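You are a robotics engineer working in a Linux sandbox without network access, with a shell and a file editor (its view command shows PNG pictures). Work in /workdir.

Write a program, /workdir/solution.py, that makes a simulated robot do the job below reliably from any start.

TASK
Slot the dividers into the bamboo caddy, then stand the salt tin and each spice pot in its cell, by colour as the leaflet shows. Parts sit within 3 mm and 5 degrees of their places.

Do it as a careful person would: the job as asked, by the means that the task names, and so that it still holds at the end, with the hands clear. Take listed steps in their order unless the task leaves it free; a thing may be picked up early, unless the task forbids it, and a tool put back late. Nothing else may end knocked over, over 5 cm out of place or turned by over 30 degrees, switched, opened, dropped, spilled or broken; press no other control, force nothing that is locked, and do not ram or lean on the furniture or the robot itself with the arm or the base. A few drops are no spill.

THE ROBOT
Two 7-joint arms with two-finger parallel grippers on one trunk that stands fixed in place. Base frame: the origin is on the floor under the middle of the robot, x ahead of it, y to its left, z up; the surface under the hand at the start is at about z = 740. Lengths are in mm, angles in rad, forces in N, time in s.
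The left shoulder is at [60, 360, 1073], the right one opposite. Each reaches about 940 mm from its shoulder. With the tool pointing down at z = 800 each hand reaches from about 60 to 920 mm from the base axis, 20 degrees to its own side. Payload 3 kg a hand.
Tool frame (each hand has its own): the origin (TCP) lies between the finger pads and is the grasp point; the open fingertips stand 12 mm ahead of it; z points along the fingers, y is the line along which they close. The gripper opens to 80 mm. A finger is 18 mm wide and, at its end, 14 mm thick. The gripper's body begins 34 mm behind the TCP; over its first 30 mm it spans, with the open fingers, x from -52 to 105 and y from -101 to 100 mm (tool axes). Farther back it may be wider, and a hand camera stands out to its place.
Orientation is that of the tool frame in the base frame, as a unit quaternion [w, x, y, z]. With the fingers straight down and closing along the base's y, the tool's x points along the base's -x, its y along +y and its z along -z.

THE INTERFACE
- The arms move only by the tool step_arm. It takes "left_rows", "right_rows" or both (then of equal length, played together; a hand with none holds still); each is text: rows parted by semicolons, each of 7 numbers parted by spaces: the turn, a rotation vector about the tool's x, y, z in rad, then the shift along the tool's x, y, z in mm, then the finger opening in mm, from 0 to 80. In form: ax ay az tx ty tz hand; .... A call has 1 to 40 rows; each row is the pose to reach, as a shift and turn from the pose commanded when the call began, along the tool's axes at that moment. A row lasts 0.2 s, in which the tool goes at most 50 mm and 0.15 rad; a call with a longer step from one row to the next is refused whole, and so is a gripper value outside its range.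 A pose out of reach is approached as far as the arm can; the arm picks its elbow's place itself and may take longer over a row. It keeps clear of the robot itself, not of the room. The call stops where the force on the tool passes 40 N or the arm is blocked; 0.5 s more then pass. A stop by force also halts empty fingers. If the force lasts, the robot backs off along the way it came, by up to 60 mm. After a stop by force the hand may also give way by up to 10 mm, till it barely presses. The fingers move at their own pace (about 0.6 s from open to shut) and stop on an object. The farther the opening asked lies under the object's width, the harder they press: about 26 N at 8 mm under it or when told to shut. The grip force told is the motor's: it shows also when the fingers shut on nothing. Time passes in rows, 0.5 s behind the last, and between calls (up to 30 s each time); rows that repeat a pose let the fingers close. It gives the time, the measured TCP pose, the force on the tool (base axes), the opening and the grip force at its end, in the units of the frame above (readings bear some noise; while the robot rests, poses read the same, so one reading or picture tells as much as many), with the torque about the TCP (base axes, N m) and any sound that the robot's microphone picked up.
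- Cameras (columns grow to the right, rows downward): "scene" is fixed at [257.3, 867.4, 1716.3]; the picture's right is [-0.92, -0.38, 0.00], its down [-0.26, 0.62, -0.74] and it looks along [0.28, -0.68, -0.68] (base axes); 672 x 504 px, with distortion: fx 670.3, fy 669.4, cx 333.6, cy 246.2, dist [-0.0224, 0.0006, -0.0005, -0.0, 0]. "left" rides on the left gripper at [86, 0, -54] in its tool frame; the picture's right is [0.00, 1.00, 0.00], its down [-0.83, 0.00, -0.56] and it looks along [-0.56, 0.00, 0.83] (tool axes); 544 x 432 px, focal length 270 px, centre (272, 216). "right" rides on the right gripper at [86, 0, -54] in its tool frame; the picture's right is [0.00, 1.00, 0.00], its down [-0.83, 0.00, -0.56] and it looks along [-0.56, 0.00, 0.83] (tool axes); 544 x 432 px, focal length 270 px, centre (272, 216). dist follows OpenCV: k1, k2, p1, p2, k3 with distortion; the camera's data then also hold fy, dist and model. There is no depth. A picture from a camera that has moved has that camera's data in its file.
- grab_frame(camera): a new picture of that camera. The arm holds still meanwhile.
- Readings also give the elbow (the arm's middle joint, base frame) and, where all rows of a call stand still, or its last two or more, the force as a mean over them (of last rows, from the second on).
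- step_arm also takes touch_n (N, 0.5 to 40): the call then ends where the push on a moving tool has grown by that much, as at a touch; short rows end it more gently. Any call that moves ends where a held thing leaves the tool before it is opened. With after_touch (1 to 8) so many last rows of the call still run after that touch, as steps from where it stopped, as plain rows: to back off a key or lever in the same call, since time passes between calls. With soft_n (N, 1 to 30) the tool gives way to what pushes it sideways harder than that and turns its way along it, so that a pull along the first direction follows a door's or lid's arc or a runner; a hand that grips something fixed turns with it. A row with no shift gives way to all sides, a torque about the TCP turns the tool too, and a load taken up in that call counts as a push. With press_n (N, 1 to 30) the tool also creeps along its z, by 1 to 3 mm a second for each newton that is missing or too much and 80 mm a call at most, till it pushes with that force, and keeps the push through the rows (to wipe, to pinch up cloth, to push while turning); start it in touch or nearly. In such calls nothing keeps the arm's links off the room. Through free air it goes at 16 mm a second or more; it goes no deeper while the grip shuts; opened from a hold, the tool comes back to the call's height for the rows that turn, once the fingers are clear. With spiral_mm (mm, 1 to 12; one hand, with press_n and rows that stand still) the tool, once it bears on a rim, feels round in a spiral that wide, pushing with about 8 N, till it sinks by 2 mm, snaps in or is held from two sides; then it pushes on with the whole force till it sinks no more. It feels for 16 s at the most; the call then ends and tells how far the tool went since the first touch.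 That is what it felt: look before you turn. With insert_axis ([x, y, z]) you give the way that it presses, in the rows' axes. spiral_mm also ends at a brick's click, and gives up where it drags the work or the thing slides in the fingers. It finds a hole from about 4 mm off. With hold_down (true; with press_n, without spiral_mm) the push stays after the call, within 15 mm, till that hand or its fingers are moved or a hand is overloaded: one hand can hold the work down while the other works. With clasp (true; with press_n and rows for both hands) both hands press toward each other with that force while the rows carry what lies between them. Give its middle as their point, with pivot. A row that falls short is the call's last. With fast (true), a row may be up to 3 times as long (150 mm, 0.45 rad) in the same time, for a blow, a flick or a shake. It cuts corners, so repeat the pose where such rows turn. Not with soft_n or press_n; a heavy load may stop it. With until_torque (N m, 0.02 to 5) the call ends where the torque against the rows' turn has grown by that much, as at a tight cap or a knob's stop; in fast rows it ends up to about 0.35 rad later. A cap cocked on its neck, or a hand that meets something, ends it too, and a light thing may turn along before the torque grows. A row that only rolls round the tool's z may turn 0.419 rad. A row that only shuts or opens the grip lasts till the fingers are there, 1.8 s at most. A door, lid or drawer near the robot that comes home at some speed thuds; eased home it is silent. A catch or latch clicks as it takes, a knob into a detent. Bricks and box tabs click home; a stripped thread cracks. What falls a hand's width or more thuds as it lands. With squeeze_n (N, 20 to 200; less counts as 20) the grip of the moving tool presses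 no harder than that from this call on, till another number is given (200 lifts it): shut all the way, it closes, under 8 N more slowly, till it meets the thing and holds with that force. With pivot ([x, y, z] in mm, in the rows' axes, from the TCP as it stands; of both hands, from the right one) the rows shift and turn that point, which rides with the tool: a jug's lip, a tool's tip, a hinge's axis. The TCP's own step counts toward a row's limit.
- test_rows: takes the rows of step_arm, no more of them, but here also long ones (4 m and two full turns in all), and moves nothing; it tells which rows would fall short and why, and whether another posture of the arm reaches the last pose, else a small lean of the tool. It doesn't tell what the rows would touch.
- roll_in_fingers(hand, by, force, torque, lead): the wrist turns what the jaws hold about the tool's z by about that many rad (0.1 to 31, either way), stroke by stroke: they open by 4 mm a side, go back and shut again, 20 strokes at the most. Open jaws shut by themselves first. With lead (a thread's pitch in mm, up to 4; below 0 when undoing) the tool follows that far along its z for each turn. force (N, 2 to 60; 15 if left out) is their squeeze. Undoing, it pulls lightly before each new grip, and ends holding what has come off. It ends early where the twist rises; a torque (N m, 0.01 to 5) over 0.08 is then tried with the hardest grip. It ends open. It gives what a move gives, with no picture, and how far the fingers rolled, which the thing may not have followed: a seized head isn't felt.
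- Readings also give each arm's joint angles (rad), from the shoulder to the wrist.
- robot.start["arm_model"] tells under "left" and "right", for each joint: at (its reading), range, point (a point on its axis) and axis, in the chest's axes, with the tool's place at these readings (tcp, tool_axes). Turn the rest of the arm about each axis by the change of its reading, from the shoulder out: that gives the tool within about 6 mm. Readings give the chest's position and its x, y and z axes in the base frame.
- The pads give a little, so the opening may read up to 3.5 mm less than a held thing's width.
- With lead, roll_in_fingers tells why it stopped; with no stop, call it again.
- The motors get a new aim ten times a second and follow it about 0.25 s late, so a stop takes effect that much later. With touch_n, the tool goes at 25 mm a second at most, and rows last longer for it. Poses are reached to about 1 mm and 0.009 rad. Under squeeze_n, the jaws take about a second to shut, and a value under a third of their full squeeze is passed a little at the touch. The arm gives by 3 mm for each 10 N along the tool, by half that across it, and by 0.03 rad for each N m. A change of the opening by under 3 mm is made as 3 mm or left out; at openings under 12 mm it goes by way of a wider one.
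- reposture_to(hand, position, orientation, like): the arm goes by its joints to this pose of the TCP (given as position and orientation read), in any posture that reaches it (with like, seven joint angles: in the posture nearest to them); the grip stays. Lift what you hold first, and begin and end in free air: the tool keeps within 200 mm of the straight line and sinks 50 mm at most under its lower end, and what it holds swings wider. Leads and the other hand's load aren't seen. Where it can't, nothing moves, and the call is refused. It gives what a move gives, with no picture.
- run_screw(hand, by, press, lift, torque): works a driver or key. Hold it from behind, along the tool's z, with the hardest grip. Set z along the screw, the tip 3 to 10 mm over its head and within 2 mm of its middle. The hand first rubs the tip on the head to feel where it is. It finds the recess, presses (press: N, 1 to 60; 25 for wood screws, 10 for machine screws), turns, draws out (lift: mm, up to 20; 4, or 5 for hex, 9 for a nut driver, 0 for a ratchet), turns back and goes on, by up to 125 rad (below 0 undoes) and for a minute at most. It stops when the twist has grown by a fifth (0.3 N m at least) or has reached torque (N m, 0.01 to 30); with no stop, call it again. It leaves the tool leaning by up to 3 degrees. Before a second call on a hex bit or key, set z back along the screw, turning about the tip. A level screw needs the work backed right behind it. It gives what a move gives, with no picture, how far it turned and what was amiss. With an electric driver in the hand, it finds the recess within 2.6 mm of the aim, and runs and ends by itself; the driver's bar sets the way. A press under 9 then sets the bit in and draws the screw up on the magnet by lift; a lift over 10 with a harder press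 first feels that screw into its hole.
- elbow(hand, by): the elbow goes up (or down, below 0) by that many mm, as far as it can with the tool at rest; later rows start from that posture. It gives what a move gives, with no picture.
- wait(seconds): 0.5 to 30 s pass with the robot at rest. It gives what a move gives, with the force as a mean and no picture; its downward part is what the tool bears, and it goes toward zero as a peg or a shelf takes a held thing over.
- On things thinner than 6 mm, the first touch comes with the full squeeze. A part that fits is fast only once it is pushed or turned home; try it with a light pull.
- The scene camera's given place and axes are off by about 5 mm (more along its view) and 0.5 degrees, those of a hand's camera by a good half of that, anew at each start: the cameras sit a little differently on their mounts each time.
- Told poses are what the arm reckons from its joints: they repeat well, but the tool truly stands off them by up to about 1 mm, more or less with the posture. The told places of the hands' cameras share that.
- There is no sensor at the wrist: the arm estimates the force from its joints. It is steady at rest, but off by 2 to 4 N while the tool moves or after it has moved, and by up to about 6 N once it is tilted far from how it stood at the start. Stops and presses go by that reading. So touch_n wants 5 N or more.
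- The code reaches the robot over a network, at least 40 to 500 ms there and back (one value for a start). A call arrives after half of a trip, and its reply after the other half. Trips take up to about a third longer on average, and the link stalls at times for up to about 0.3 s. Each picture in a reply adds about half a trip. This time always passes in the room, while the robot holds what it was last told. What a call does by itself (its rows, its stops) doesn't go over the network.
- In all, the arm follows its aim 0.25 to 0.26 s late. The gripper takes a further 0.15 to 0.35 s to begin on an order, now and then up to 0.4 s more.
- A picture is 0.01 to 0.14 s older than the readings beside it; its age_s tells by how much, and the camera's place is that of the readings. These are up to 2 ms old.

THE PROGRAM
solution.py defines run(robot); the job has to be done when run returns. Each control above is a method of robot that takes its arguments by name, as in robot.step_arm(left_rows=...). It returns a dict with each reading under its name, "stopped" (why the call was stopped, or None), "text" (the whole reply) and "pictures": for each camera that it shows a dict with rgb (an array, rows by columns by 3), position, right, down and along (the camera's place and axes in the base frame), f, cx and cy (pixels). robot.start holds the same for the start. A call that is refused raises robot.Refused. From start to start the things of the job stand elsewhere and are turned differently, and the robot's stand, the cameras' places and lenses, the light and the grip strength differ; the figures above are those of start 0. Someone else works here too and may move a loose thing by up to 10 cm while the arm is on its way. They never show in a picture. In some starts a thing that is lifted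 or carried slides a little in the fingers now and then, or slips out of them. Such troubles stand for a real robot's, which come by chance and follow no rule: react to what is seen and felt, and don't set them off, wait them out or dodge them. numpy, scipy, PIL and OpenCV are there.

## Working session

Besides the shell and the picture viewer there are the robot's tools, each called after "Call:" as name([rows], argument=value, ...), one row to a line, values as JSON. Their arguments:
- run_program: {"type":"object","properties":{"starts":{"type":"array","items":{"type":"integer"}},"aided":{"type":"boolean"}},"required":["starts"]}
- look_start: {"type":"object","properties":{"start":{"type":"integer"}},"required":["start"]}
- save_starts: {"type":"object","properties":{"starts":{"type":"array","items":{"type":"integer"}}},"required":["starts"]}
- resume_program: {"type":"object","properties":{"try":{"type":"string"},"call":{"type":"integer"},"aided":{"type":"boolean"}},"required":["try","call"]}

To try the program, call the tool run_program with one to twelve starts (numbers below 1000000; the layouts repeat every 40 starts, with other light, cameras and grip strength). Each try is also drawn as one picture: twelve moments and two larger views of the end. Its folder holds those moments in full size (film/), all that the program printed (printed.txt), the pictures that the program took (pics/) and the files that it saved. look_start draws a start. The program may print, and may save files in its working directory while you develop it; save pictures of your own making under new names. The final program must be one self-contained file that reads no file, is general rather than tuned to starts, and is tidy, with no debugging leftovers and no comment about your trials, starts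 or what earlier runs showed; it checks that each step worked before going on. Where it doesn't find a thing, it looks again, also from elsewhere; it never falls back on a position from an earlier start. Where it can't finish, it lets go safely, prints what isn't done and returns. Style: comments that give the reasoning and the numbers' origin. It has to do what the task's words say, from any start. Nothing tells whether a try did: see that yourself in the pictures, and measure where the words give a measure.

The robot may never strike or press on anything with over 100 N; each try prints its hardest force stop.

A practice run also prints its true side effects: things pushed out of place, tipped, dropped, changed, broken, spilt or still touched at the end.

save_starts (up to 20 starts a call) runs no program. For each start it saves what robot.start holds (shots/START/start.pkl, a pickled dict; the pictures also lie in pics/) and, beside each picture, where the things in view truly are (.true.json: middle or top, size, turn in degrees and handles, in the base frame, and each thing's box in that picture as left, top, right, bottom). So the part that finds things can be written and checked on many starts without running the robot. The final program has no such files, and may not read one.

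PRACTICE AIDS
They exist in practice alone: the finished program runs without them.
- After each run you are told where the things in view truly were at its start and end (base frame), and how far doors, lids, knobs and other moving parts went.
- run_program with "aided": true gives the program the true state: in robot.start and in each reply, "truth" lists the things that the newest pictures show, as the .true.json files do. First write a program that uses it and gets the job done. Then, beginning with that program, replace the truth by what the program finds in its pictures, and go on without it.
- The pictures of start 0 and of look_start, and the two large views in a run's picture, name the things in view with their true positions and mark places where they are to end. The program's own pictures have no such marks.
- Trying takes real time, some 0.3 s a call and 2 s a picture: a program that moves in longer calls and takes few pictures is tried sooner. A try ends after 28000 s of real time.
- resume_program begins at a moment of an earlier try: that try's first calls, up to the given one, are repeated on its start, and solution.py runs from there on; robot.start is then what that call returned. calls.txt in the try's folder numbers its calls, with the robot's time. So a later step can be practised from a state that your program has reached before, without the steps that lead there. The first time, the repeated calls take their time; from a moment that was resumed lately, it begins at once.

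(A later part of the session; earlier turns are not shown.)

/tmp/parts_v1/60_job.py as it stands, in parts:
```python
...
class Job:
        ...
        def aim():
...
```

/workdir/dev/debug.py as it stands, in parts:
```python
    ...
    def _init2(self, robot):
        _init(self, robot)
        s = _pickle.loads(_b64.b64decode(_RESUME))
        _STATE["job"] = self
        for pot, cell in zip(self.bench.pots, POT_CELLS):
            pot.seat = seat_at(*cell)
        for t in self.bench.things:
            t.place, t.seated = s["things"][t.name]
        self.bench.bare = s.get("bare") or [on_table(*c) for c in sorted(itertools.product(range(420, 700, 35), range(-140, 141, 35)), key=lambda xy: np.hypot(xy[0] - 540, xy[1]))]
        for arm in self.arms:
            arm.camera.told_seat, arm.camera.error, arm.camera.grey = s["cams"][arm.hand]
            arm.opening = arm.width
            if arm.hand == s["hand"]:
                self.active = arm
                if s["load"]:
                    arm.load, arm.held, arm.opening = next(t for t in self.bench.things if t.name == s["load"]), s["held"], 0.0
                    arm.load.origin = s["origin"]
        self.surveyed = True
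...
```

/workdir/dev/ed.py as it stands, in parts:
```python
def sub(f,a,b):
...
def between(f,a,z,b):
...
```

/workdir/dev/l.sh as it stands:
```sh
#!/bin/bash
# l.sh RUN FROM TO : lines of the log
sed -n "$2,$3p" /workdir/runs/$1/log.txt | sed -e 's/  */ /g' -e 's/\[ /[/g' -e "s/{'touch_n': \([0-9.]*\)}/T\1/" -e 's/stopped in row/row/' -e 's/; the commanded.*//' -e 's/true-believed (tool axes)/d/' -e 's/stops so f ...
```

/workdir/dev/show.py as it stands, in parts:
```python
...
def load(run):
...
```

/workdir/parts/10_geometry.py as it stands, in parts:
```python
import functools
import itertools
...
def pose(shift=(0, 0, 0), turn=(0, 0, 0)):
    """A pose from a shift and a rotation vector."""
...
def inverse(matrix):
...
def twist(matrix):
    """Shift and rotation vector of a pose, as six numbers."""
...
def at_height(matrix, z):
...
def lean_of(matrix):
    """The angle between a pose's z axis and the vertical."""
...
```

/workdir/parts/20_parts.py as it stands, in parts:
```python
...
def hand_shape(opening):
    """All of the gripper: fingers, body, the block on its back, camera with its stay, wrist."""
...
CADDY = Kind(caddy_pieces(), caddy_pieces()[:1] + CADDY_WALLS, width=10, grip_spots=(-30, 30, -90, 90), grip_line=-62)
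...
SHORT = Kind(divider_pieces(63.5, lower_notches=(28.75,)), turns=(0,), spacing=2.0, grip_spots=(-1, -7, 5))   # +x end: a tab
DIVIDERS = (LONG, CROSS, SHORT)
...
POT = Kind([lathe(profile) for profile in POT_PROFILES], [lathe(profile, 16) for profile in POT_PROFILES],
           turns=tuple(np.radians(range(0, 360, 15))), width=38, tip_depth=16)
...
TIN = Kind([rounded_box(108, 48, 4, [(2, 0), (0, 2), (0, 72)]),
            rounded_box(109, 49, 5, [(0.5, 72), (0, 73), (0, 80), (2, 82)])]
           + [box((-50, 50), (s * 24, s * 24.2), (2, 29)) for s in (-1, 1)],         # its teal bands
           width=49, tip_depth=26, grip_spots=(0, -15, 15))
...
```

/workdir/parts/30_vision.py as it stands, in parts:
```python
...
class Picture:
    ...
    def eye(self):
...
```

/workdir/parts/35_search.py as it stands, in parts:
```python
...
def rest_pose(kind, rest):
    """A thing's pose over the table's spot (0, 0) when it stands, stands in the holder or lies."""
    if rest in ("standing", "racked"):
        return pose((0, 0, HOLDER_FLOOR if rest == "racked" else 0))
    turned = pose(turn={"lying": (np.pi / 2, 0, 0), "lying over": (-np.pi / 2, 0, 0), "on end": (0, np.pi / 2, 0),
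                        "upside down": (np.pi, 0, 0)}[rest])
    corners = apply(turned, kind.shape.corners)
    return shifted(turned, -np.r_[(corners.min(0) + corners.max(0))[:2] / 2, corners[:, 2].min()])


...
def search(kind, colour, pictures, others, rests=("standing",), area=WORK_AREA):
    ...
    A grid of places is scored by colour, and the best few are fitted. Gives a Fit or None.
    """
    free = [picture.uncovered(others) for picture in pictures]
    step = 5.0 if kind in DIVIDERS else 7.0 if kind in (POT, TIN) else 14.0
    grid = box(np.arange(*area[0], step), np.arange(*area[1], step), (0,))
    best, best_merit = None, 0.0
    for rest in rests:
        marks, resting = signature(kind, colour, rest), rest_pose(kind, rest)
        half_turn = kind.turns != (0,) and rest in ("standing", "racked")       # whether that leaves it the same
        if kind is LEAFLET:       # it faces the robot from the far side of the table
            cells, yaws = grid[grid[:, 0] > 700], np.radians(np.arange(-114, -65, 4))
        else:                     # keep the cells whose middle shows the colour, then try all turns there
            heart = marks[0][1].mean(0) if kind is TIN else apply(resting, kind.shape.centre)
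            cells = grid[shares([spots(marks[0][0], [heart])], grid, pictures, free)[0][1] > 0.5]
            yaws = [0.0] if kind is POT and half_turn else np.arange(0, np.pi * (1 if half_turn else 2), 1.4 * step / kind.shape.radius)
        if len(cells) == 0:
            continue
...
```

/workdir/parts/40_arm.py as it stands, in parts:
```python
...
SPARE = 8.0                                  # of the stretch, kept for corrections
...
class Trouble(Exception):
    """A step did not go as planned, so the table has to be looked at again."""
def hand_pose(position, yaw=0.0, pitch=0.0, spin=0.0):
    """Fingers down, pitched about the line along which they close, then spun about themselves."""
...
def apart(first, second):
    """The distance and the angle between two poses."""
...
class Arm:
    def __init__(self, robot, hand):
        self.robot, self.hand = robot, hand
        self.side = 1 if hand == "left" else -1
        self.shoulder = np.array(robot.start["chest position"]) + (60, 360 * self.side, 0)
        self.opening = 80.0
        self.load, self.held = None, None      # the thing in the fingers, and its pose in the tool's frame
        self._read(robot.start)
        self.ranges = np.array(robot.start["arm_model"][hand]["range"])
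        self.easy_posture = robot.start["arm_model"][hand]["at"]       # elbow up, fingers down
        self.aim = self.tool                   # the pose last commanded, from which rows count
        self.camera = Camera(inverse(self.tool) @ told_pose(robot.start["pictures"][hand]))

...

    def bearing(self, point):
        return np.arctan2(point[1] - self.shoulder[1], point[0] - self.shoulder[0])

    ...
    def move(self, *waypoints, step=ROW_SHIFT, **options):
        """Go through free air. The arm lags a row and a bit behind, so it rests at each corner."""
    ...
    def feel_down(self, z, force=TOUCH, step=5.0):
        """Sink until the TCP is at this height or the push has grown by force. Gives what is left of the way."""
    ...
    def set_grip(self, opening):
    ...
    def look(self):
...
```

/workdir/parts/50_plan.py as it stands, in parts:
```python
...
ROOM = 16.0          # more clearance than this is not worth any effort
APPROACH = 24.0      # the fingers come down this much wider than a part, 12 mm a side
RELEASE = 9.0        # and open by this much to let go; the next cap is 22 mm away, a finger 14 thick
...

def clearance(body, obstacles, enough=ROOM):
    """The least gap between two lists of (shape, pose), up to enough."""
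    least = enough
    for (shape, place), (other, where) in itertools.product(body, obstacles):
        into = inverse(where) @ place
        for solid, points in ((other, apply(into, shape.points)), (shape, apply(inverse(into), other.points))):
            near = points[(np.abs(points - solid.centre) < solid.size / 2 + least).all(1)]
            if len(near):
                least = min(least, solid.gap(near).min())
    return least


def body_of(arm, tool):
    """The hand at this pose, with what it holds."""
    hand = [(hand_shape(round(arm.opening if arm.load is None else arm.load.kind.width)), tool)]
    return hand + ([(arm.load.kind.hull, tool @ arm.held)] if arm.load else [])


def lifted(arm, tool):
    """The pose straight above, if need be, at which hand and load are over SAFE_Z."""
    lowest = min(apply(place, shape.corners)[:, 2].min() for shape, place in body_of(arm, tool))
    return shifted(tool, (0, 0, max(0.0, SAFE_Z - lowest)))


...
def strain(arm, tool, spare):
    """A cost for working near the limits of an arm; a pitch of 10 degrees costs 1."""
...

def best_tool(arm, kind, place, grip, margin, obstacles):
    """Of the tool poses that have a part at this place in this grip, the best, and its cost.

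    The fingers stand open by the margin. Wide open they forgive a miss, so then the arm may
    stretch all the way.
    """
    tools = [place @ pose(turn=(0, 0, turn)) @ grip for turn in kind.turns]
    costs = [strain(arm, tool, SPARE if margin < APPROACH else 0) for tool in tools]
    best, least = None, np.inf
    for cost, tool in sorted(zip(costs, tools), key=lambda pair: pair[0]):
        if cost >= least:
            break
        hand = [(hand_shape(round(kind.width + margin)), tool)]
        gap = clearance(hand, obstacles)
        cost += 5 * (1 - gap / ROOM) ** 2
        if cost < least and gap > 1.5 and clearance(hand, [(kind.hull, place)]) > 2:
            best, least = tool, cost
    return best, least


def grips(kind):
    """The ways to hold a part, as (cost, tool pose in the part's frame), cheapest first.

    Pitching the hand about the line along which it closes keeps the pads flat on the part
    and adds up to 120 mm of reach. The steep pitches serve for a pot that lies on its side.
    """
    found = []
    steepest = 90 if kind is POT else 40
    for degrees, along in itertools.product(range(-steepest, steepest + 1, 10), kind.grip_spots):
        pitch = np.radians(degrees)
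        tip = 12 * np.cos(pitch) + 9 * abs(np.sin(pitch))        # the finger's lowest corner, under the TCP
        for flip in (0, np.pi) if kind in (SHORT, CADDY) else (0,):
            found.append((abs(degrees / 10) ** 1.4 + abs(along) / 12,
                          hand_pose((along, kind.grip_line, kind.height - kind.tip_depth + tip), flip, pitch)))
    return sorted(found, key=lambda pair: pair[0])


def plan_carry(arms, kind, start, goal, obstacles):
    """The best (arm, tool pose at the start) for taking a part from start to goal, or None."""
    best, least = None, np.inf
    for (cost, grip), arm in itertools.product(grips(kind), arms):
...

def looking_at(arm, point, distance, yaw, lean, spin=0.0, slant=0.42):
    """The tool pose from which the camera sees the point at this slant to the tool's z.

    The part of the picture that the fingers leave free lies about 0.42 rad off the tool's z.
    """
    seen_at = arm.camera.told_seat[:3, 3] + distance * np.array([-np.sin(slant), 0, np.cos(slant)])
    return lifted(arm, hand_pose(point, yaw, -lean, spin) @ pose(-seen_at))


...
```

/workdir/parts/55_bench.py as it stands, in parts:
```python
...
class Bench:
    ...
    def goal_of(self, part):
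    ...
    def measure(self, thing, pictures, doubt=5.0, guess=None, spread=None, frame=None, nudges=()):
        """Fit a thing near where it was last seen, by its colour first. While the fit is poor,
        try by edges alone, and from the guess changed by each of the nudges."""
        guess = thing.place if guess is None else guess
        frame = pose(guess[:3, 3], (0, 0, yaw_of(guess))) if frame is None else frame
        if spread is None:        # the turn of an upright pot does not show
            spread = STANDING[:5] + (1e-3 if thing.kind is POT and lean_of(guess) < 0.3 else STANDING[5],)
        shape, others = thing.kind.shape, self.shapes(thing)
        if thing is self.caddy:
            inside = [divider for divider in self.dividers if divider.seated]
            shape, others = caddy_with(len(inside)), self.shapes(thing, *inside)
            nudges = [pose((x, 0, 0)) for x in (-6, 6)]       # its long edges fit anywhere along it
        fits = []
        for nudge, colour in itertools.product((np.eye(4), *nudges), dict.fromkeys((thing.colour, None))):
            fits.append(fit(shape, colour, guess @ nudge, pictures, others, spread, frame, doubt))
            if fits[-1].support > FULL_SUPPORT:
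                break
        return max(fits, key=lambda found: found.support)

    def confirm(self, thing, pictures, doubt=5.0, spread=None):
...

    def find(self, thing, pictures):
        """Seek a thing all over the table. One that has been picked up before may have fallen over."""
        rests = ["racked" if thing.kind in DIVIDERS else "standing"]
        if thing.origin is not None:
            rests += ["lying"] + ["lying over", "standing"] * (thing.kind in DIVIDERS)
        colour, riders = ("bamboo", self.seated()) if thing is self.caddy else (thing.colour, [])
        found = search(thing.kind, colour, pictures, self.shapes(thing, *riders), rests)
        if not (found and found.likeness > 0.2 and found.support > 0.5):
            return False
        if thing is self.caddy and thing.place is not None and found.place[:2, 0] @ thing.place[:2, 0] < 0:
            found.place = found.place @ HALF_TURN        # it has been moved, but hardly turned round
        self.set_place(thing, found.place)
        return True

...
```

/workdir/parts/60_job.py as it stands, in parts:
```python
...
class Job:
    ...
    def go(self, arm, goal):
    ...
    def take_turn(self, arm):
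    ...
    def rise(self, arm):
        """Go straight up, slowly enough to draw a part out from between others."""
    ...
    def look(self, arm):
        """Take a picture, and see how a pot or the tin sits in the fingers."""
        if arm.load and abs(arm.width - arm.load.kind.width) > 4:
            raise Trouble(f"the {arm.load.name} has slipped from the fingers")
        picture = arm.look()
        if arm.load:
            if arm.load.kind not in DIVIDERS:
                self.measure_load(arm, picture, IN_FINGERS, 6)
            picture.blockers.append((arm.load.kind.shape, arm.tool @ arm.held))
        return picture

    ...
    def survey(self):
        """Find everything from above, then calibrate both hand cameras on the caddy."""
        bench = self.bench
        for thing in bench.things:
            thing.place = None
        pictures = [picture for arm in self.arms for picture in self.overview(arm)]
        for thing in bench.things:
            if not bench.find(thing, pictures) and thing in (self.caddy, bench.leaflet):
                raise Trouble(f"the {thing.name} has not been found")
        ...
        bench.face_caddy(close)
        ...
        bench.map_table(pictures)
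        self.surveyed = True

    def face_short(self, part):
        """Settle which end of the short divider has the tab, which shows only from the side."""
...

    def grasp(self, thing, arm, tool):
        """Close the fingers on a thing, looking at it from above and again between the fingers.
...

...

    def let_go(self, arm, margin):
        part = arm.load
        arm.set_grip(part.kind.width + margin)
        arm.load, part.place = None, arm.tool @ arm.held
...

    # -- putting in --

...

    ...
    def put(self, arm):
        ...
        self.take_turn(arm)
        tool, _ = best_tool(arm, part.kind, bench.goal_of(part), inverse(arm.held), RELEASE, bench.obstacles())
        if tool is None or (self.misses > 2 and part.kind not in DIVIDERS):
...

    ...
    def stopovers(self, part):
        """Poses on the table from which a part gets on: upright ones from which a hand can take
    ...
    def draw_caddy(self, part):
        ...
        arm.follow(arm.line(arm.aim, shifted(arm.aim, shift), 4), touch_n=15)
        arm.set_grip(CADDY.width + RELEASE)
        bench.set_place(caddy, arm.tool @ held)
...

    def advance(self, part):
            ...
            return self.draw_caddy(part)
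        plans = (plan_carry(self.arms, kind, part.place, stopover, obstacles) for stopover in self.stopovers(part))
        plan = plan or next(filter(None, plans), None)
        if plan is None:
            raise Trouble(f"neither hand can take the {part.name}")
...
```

View /workdir/pics/m.png

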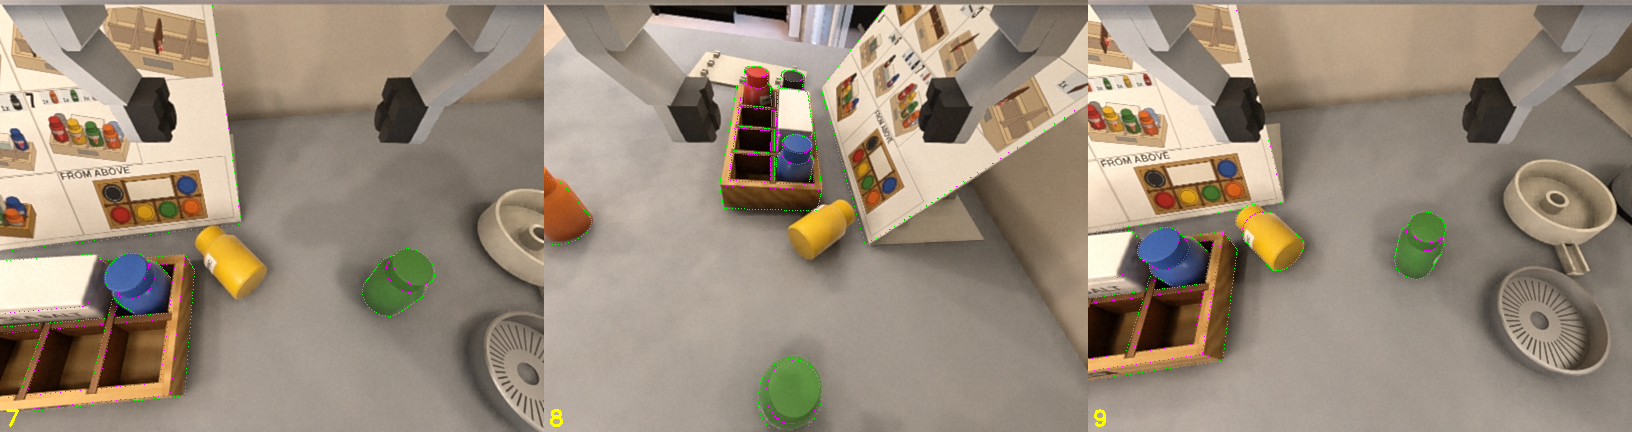

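```bash
cd /workdir && grep -l "left the tool" runs/*/log.txt; for r in $(grep -l "left the tool" runs/0[01][0-9]*/log.txt | cut -d/ -f2 | grep -v -e start15 -e start0); do n=$(grep -n -m1 "left the tool" runs/$r/log.txt | cut -d: -f1); echo == $r; W=150 dev/l.sh $r $((n-3)) $((n+32)) | grep -e "left the" -e "fit cross" -e "fit long" -e "fit short" -e search -e PIC -e " w 6"; done
```

```text
runs/009_start0/log.txt
runs/012_start8/log.txt
runs/013_start15/log.txt
runs/015_start15/log.txt
runs/017_start15/log.txt
== 012_start8
 fit cross walnut pics[22] S0.98 n92 moved [0. 0.17 0. ] [-0. -0. 0.02] err [0.97 -0.52 -0.18] dyaw 0.1 
 #61 t123.6 l n2 last[0 0 -0 0 0 0 0] [617.7, 410.6, 777.7] w 6.0 F [-0.2, 0.0, 1.0] 
 #62 t125.0 l n9 last[0 0 -0 -0.036 0.205 -114 0] [617.5, 410.4, 829.9] w 0.0 F [-1.3, 1.2, 0.2] STOP row 4 (left hand): the held thing left the tool
PRINT Trying again: the left arm did not arrive: row 4 (left hand): the held thing left the tool
 #65 PIC 23 left 
 #67 PIC 24 left 
 fit cross walnut pics[23, 24] S0.94 n386 moved [-0.61 -1.93 -0.1 ] [-0.03 0.01 -0.08] err [1.06 0.24 -0.29] dyaw 0.1 
 fit short walnut pics[23, 24] S0.88 n286 moved [0.55 1.85 0. ] [-0. -0. -0.5] err [2.1 0.23 -0.05] dyaw 0.3 
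 search cross walnut pics[23, 24] 0.7s L0.89 S0.94 n384 racked at [589.95 427.09 747.87] 151
PICK left cross divider left 
 #69 PIC 25 left 
 fit cross walnut pics[25] S0.97 n104 moved [0.09 0.72 0.08] [0.01 0. -0.1 ] err [0.52 -0.5 -0.05] dyaw -0.2 
 #72 PIC 26 left 
 fit cross walnut pics[26] S0.98 n101 moved [-0. -0.04 0. ] [0. 0. 0.06] err [0.54 -0.47 -0.05] dyaw -0.1 
 #73 t147.4 l n2 last[-0 0 -0 0 0 0 0] [617.0, 411.4, 778.1] w 6.0 F [-0.6, 0.2, 1.3] 
 #74 t150.0 l n9 last[-0 0 -0 -0.019 -0.001 -114 0] [617.2, 411.4, 892.4] w 6.0 F [0.0, -0.2, 0.4] 
```

```bash
cd /workdir && cat > /tmp/edit6.py <<'EOF'
exec(open('/workdir/dev/ed.py').read())
f='50_plan.py'
between(f,'def body_of(','def lifted(','''def body_of(arm, tool):
    """The hand at this pose, with what it holds."""
    hand = [(hand_shape(round(arm.opening if arm.load is None else arm.span)), tool)]
    return hand + ([(arm.load.kind.hull, tool @ arm.held)] if arm.load else [])


''')
between(f,'def best_tool(','def looking_at(','''def best_tool(arm, kind, place, grip, margin, obstacles):
    """Of the tool poses that have a part at this place in this grip, the best, and its cost.

    The fingers stand open by the margin. Wide open they forgive a miss, so then the arm may
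    stretch all the way.
    """
    tools = [place @ pose(turn=(0, 0, turn)) @ grip.tool for turn in kind.turns]
    costs = [strain(arm, tool, SPARE if margin < APPROACH else 0) for tool in tools]
    best, least = None, np.inf
    for cost, tool in sorted(zip(costs, tools), key=lambda pair: pair[0]):
        if cost >= least:
            break
        hand = [(hand_shape(round(grip.span + margin)), tool)]
        gap = clearance(hand, obstacles)
        cost += 5 * (1 - gap / ROOM) ** 2
        if cost < least and gap > 1.5 and clearance(hand, [(kind.hull, place)]) > 2:
            best, least = tool, cost
    return best, least


@functools.cache
def grips(kind):
    """The ways to hold a part, as (cost, Grip), cheapest first.

    Pitching the hand about the line along which it closes keeps the pads flat on the part
    and adds up to 120 mm of reach. The steep pitches serve for a pot that has fallen over.
    """
    found = []
    steepest = 90 if kind is POT else 40
    for degrees, along in itertools.product(range(-steepest, steepest + 1, 10), kind.grip_spots):
        pitch = np.radians(degrees)
        tip = 12 * np.cos(pitch) + 9 * abs(np.sin(pitch))        # the finger's lowest corner, under the TCP
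        for flip in (0, np.pi) if kind in (SHORT, CADDY) else (0,):
            tool = hand_pose((along, kind.grip_line, kind.height - kind.tip_depth + tip), flip, pitch)
            found.append((abs(degrees / 10) ** 1.4 + abs(along) / 12, Grip(tool, kind.width)))
    if kind is POT:       # by its body it cannot go into its cell, but to where its cap is free
        for degrees, side, z in itertools.product(range(50, 171, 20), (-1, 1), (14, 30, 46)):
            found.append((30 + abs(degrees - 90) / 20, Grip(hand_pose((0, 0, z), 0, np.radians(degrees) * side), kind.shape.size[0])))
    return sorted(found, key=lambda pair: pair[0])


def plan_carry(arms, kind, start, goal, obstacles):
    """The best arm and Grip for taking a part from start to goal, or None."""
    best, least = None, np.inf
    for (cost, grip), arm in itertools.product(grips(kind), arms):
        if cost >= least:
            break
        tool, to_pick = best_tool(arm, kind, start, grip, APPROACH, obstacles)
        if cost + to_pick < least:
            total = cost + to_pick + best_tool(arm, kind, goal, grip, RELEASE, obstacles)[1]
            if total < least:
                best, least = (arm, Grip(inverse(start) @ tool, grip.span)), total
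    return best


''')
sub(f,'''

def clearance(''','''
# A way to hold a part: the tool's pose in the part's frame, and the width between the fingers.
Grip = collections.namedtuple("Grip", "tool span")


def clearance(''')
sub('10_geometry.py','import functools','import collections\nimport functools')
f='40_arm.py'
sub(f,'''        self.load, self.held = None, None      # the thing in the fingers, and its pose in the tool's frame
''','''        self.load, self.held = None, None      # the thing in the fingers, its pose in the tool's frame
        self.span = 0.0                        # and its width between them
''')
sub(f,'''    def bearing(self, point):''','''    def holds(self):
        """Whether the fingers stand at the load's width. The pads give by up to 3.5 mm."""
        return abs(self.width - self.span) < 4

    def bearing(self, point):''')
f='60_job.py'
sub(f,'if arm.load and abs(arm.width - arm.load.kind.width) > 4:\n            raise','if arm.load and not arm.holds():\n            raise')
sub(f,'if arm.load and abs(arm.width - arm.load.kind.width) > 4:\n            arm.load','if not arm.holds():\n            arm.load')
between(f,'    def grasp(','    # -- putting in','''    def grasp(self, thing, arm, grip):
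        """Close the fingers on a thing, looking at it from above and again between the fingers.
        Gives its pose in the tool's frame."""
        self.take_turn(arm)
        arm.span, arm.opening = grip.span, grip.span + APPROACH
        self.go(arm, lifted(arm, thing.place @ grip.tool))
        self.bench.confirm(thing, [self.look(arm)])
        tool = thing.place @ grip.tool
        arm.move(at_height(tool, arm.aim[2, 3]))
        if arm.feel_down(tool[2, 3]) > 3:
            raise Trouble(f"something is in the way of the {thing.name}")
        # From here a divider is seen end on, which tells little of its place along its length.
        self.bench.confirm(thing, [self.look(arm)], 3, (0.01, 5, 0.01, 1e-4, 1e-4, 0.05) if thing.kind in DIVIDERS else None)
        tool = thing.place @ grip.tool
        if apart(arm.tool, tool)[0] > 1.5:
            arm.move(tool)
        arm.set_grip(0)
        if not arm.holds():
            arm.set_grip(grip.span + APPROACH)
            raise Trouble(f"the grip on the {thing.name} is wrong")
        # The fingers have drawn the thing to their middle; along them it sits as it was seen.
        miss = twist(inverse(arm.tool) @ tool)
        return pose(miss[:3] * (1, 0, 1), miss[3:] * (0, 1, 0)) @ inverse(grip.tool)

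    def pick(self, part, arm, grip):
        arm.held, arm.load = self.grasp(part, arm, grip), part
        part.origin, part.place, part.seated = part.place, None, False
        self.misses = 0
        self.rise(arm)

    def let_go(self, arm, margin):
        part = arm.load
        arm.set_grip(arm.span + margin)
        arm.load, part.place = None, arm.tool @ arm.held
        self.rise(arm)

''')
sub(f,'bench.goal_of(part), inverse(arm.held), RELEASE','bench.goal_of(part), Grip(inverse(arm.held), arm.span), RELEASE')
sub(f,'''        part = arm.load
        tools = (best_tool(arm, part.kind, place, inverse(arm.held), APPROACH''','''        part, grip = arm.load, Grip(inverse(arm.held), arm.span)
        tools = (best_tool(arm, part.kind, place, grip, APPROACH''')
sub(f,'CADDY.width + RELEASE','arm.span + RELEASE')
sub(f,'''        plans = (plan_carry(self.arms, kind, part.place, stopover, obstacles) for stopover in self.stopovers(part))
        plan = plan or next(filter(None, plans), None)
''','''        if plan is None and plan_carry(self.arms, kind, part.place, part.place, obstacles):
            plans = (plan_carry(self.arms, kind, part.place, stopover, obstacles) for stopover in self.stopovers(part))
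            plan = next(filter(None, plans), None)
''')
f='55_bench.py'
between(f,'    def find(','        colour, riders','''    def find(self, thing, pictures):
        """Seek a thing all over the table. Once the work has begun, a part may have fallen over."""
        rests = ["racked" if thing.kind in DIVIDERS else "standing"]
        if thing in self.parts and any(part.origin is not None for part in self.parts):
            rests += {POT: ["lying", "upside down"], TIN: ["lying"]}.get(thing.kind, ["lying", "lying over", "standing"])
''')
sub('35_search.py','rest in ("standing", "racked")       #','rest in ("standing", "racked", "upside down")       #')
sub('35_search.py','''    turned = pose(turn={"lying": (np.pi / 2, 0, 0), "lying over": (-np.pi / 2, 0, 0), "on end": (0, np.pi / 2, 0),
                        "upside down": (np.pi, 0, 0)}[rest])''','''    turned = pose(turn=({"lying": np.pi / 2, "lying over": -np.pi / 2, "upside down": np.pi}[rest], 0, 0))''')
sub(f,'lean_of(guess) < 0.3','abs(guess[2, 2]) > 0.9')
d='/workdir/dev/debug.py'
sub(d,'''arm.load.origin = s["origin"]''','''arm.load.origin, arm.span = s["origin"], arm.width''')
sub(d,'''        self.surveyed = True
''','''        self.surveyed = True
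        self.bench.dividers[0].origin = np.eye(4)
''')
EOF
python /tmp/edit6.py; ./build.sh resume 017_start15 8; grep -n "grab" runs/017_start15/calls.txt | sed -n '91,93p'; grep -e "PIC 8" runs/017_start15/log.txt
```

```text
resume at call 35 - 1
1764 lines
278:278 470.9 s grab_frame
280:280 474.6 s grab_frame
283:283 483.6 s grab_frame
  #35 PIC 8 right 
```

Call:
resume_program(try="017_start15", call=280, aided=true)

```text
start 15: the program ran to its end; ended at 476 s after 8 calls; force stops 0; side effects: none; picture: runs/018_start15/film.png
truly, at the start (base frame, mm): bamboo caddy middle [794.0, 46.0, 763.0], turned -93.0 degrees; long divider middle [761.0, 345.0, 768.0], turned -11.0 degrees; cross divider middle [703.0, 311.0, 768.0], turned -11.0 degrees; cross divider middle [695.0, 267.0, 768.0], turned -11.0 degrees; short divider middle [830.0, 264.0, 768.0], turned -11.0 degrees; paprika pot middle [579.0, -290.0, 783.0], turned 49.0 degrees; turmeric pot middle [839.0, -186.0, 783.0], turned -68.0 degrees; oregano pot middle [793.0, -312.0, 783.0], turned -13.0 degrees; cumin pot middle [541.0, -107.0, 783.0], turned -49.0 degrees; pepper pot middle [741.0, -146.0, 783.0], turned 126.0 degrees; juniper pot middle [651.0, -181.0, 783.0], turned 144.0 degrees; sea salt tin middle [650.0, 96.0, 781.0], turned 103.0 degrees; divider holder middle [752.0, 301.0, 749.0], turned -101.0 degrees; pulp strainer middle [695.0, -430.0, 755.0], turned -90.0 degrees
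truly, at the end (base frame, mm): bamboo caddy middle [792.0, 46.0, 763.0], turned -93.0 degrees; long divider middle [792.0, 46.0, 766.0], turned -93.0 degrees; cross divider middle [795.0, 105.0, 766.0], turned 177.0 degrees; cross divider middle [789.0, -15.0, 766.0], turned -3.0 degrees; short divider middle [763.0, 47.0, 766.0], turned -3.0 degrees; paprika pot middle [767.0, 137.0, 789.0], turned 66.0 degrees; turmeric pot middle [796.0, -224.0, 765.0], turned -40.0 degrees; oregano pot middle [793.0, -312.0, 783.0], turned -13.0 degrees; cumin pot middle [541.0, -107.0, 783.0], turned -49.0 degrees; pepper pot middle [826.0, 135.0, 789.0], turned 88.0 degrees; juniper pot middle [818.0, -45.0, 789.0], turned 153.0 degrees; sea salt tin middle [821.0, 43.0, 787.0], turned 87.0 degrees; pulp strainer middle [695.0, -430.0, 755.0], turned -90.0 degrees; spouted juice bowl middle [816.0, -521.0, 762.0], turned -102.0 degrees; leaflet middle [1008.0, 63.0, 873.0], turned -89.0 degrees
Trying again: the yellow pot has not been found.
Trying again: a move of the right arm was refused: 80.1 is not a number from 0 to 80.
Trying again: a move of the right arm was refused: 80.1 is not a number from 0 to 80.
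Trying again: a move of the right arm was refused: 80.1 is not a number from 0 to 80.
Trying again: a move of the right arm was refused: 80.1 is not a number from 0 to 80.
Trying again: a move of the right arm was refused: 80.1 is not a number from 0 to 80.
Trying again: a move of the right arm was refused: 80.1 is not a number from 0 to 80.
Trying again: a move of the right arm was refused: 80.1 is not a number from 0 to 80.
Not parked: a move of the right arm was refused: 80.1 is not a number from 0 to 80.
Not done. Not in the caddy: yellow pot, green pot, orange pot
[8 calls, 0 pictures, robot 0 s, real 0 s]
```

```bash
cd /workdir && sed -i 's/arm.opening = arm.width$/arm.opening = min(arm.width, 80.0)/' dev/debug.py && grep -n "arm.opening = min" dev/debug.py && ./build.sh resume 017_start15 8
```

```text
137:            arm.opening = min(arm.width, 80.0)
resume at call 35 - 1
1764 lines
```

Call:
resume_program(try="017_start15", call=280, aided=true)

```text
start 15: the program ran to its end; ended at 644 s after 81 calls; force stops 0; side effects: none; picture: runs/019_start15/film.png
truly, at the start (base frame, mm): bamboo caddy middle [794.0, 46.0, 763.0], turned -93.0 degrees; long divider middle [761.0, 345.0, 768.0], turned -11.0 degrees; cross divider middle [703.0, 311.0, 768.0], turned -11.0 degrees; cross divider middle [695.0, 267.0, 768.0], turned -11.0 degrees; short divider middle [830.0, 264.0, 768.0], turned -11.0 degrees; paprika pot middle [579.0, -290.0, 783.0], turned 49.0 degrees; turmeric pot middle [839.0, -186.0, 783.0], turned -68.0 degrees; oregano pot middle [793.0, -312.0, 783.0], turned -13.0 degrees; cumin pot middle [541.0, -107.0, 783.0], turned -49.0 degrees; pepper pot middle [741.0, -146.0, 783.0], turned 126.0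 degrees; juniper pot middle [651.0, -181.0, 783.0], turned 144.0 degrees; sea salt tin middle [650.0, 96.0, 781.0], turned 103.0 degrees; divider holder middle [752.0, 301.0, 749.0], turned -101.0 degrees; pulp strainer middle [695.0, -430.0, 755.0], turned -90.0 degrees
truly, at the end (base frame, mm): bamboo caddy middle [792.0, 46.0, 763.0], turned -93.0 degrees; long divider middle [792.0, 46.0, 766.0], turned -93.0 degrees; cross divider middle [795.0, 105.0, 766.0], turned 177.0 degrees; cross divider middle [789.0, -15.0, 766.0], turned -3.0 degrees; short divider middle [763.0, 47.0, 766.0], turned -3.0 degrees; paprika pot middle [767.0, 137.0, 789.0], turned 66.0 degrees; turmeric pot middle [764.0, 77.0, 789.0], turned 59.0 degrees; oregano pot middle [760.0, 17.0, 789.0], turned -37.0 degrees; cumin pot middle [758.0, -43.0, 789.0], turned -79.0 degrees; pepper pot middle [826.0, 135.0, 789.0], turned 88.0 degrees; juniper pot middle [818.0, -45.0, 789.0], turned 153.0 degrees; sea salt tin middle [821.0, 43.0, 787.0], turned 87.0 degrees
Trying again: the yellow pot has not been found.
Done.
[81 calls, 22 pictures, robot 643.9 s, real 349 s]
```

```bash
cd /workdir && ls runs/019_start15 runs/019_start15/film | head -30; grep -e "^PICK" -e "^SET_DOWN" -e "^PUT" -e search -e "^CHECK" -A0 runs/019_start15/log.txt | grep -v "^--" | cut -c1-120 | head -30; grep -A1 "^CHECK" runs/019_start15/log.txt | grep fit | cut -c1-150; ./build.sh
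```

```text
runs/019_start15:
calls.txt
film
film.png
log.txt
pics
printed.txt
shots.pkl
solution.py

runs/019_start15/film:
00_476s.png
01_501s.png
02_501s.png
03_528s.png
04_528s.png
05_556s.png
06_556s.png
07_587s.png
08_587s.png
09_621s.png
10_621s.png
11_644s.png
     search pot yellow pics[0, 1] 0.6s L0.76 S0.90 n173 lean 90 at [ 823.76 -191.98  764.73] -40
PICK yellow pot right 
PUT right
SET_DOWN right 
PICK yellow pot left 
PUT left
CHECK_SEAT yellow pot  
PICK green pot right 
PUT right
CHECK_SEAT green pot  
PICK orange pot right 
PUT right
CHECK_SEAT orange pot  
CHECK_SEAT salt tin  
CHECK_SEAT black pot  
CHECK_SEAT blue pot  
CHECK_SEAT red pot  
CHECK_SEAT yellow pot  
CHECK_SEAT green pot  
CHECK_SEAT orange pot  
     fit pot yellow pics[9] S0.93 n63 moved [ 0.26 -0.44 -0.62] [-0.37  0.27 -0.  ] err [-0.19 -1.56 -0.37] dyaw 28.4 
     fit pot green pics[14] S0.93 n52 moved [-1.13 -1.12  0.29] [-0.14  0.02 -0.  ] err [-0.67 -0.83 -0.48] dyaw 18.9 
     fit pot orange pics[19] S1.00 n57 moved [-0.95 -0.99  0.27] [-0.2  0.3  0. ] err [-1.08 -0.49 -0.42] dyaw 75.8 
     fit tin None pics[20, 21] S0.82 n159 moved [-0.54  0.53 -0.05] [ 0.09 -0.2  -0.13] err [ 0.49 -0.02 -0.56] dyaw -0.3 
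     fit pot black pics[20, 21] S0.83 n74 moved [-0.35  0.15 -0.92] [-0.44  0.11  0.  ] err [ 0.86 -0.97 -1.21] dyaw 73.8 
     fit pot blue pics[20, 21] S0.96 n107 moved [-0.13  1.02 -0.42] [-0.09  0.58 -0.  ] err [-1.21 -0.12 -1.13] dyaw 53.8 
     fit pot red pics[20, 21] S0.82 n82 moved [ 0.05 -0.53 -0.49] [-0.41  0.16  0.  ] err [ 0.27 -0.37 -0.92] dyaw -54.2 
     fit pot yellow pics[20, 21] S0.95 n108 moved [ 0.08  0.11 -0.01] [ 0.26  0.2  -0.  ] err [-0.16  0.13 -0.58] dyaw 27.8 
     fit pot green pics[20, 21] S0.96 n122 moved [-0.43 -0.44 -0.3 ] [-0.23  0.23 -0.  ] err [ 0.09 -0.18 -1.01] dyaw 18.8 
     fit pot orange pics[20, 21] S0.97 n128 moved [-0.22 -0.36 -0.01] [-0.42  0.14  0.  ] err [-1.01  0.05 -0.86] dyaw 75.8 
1764 lines
```

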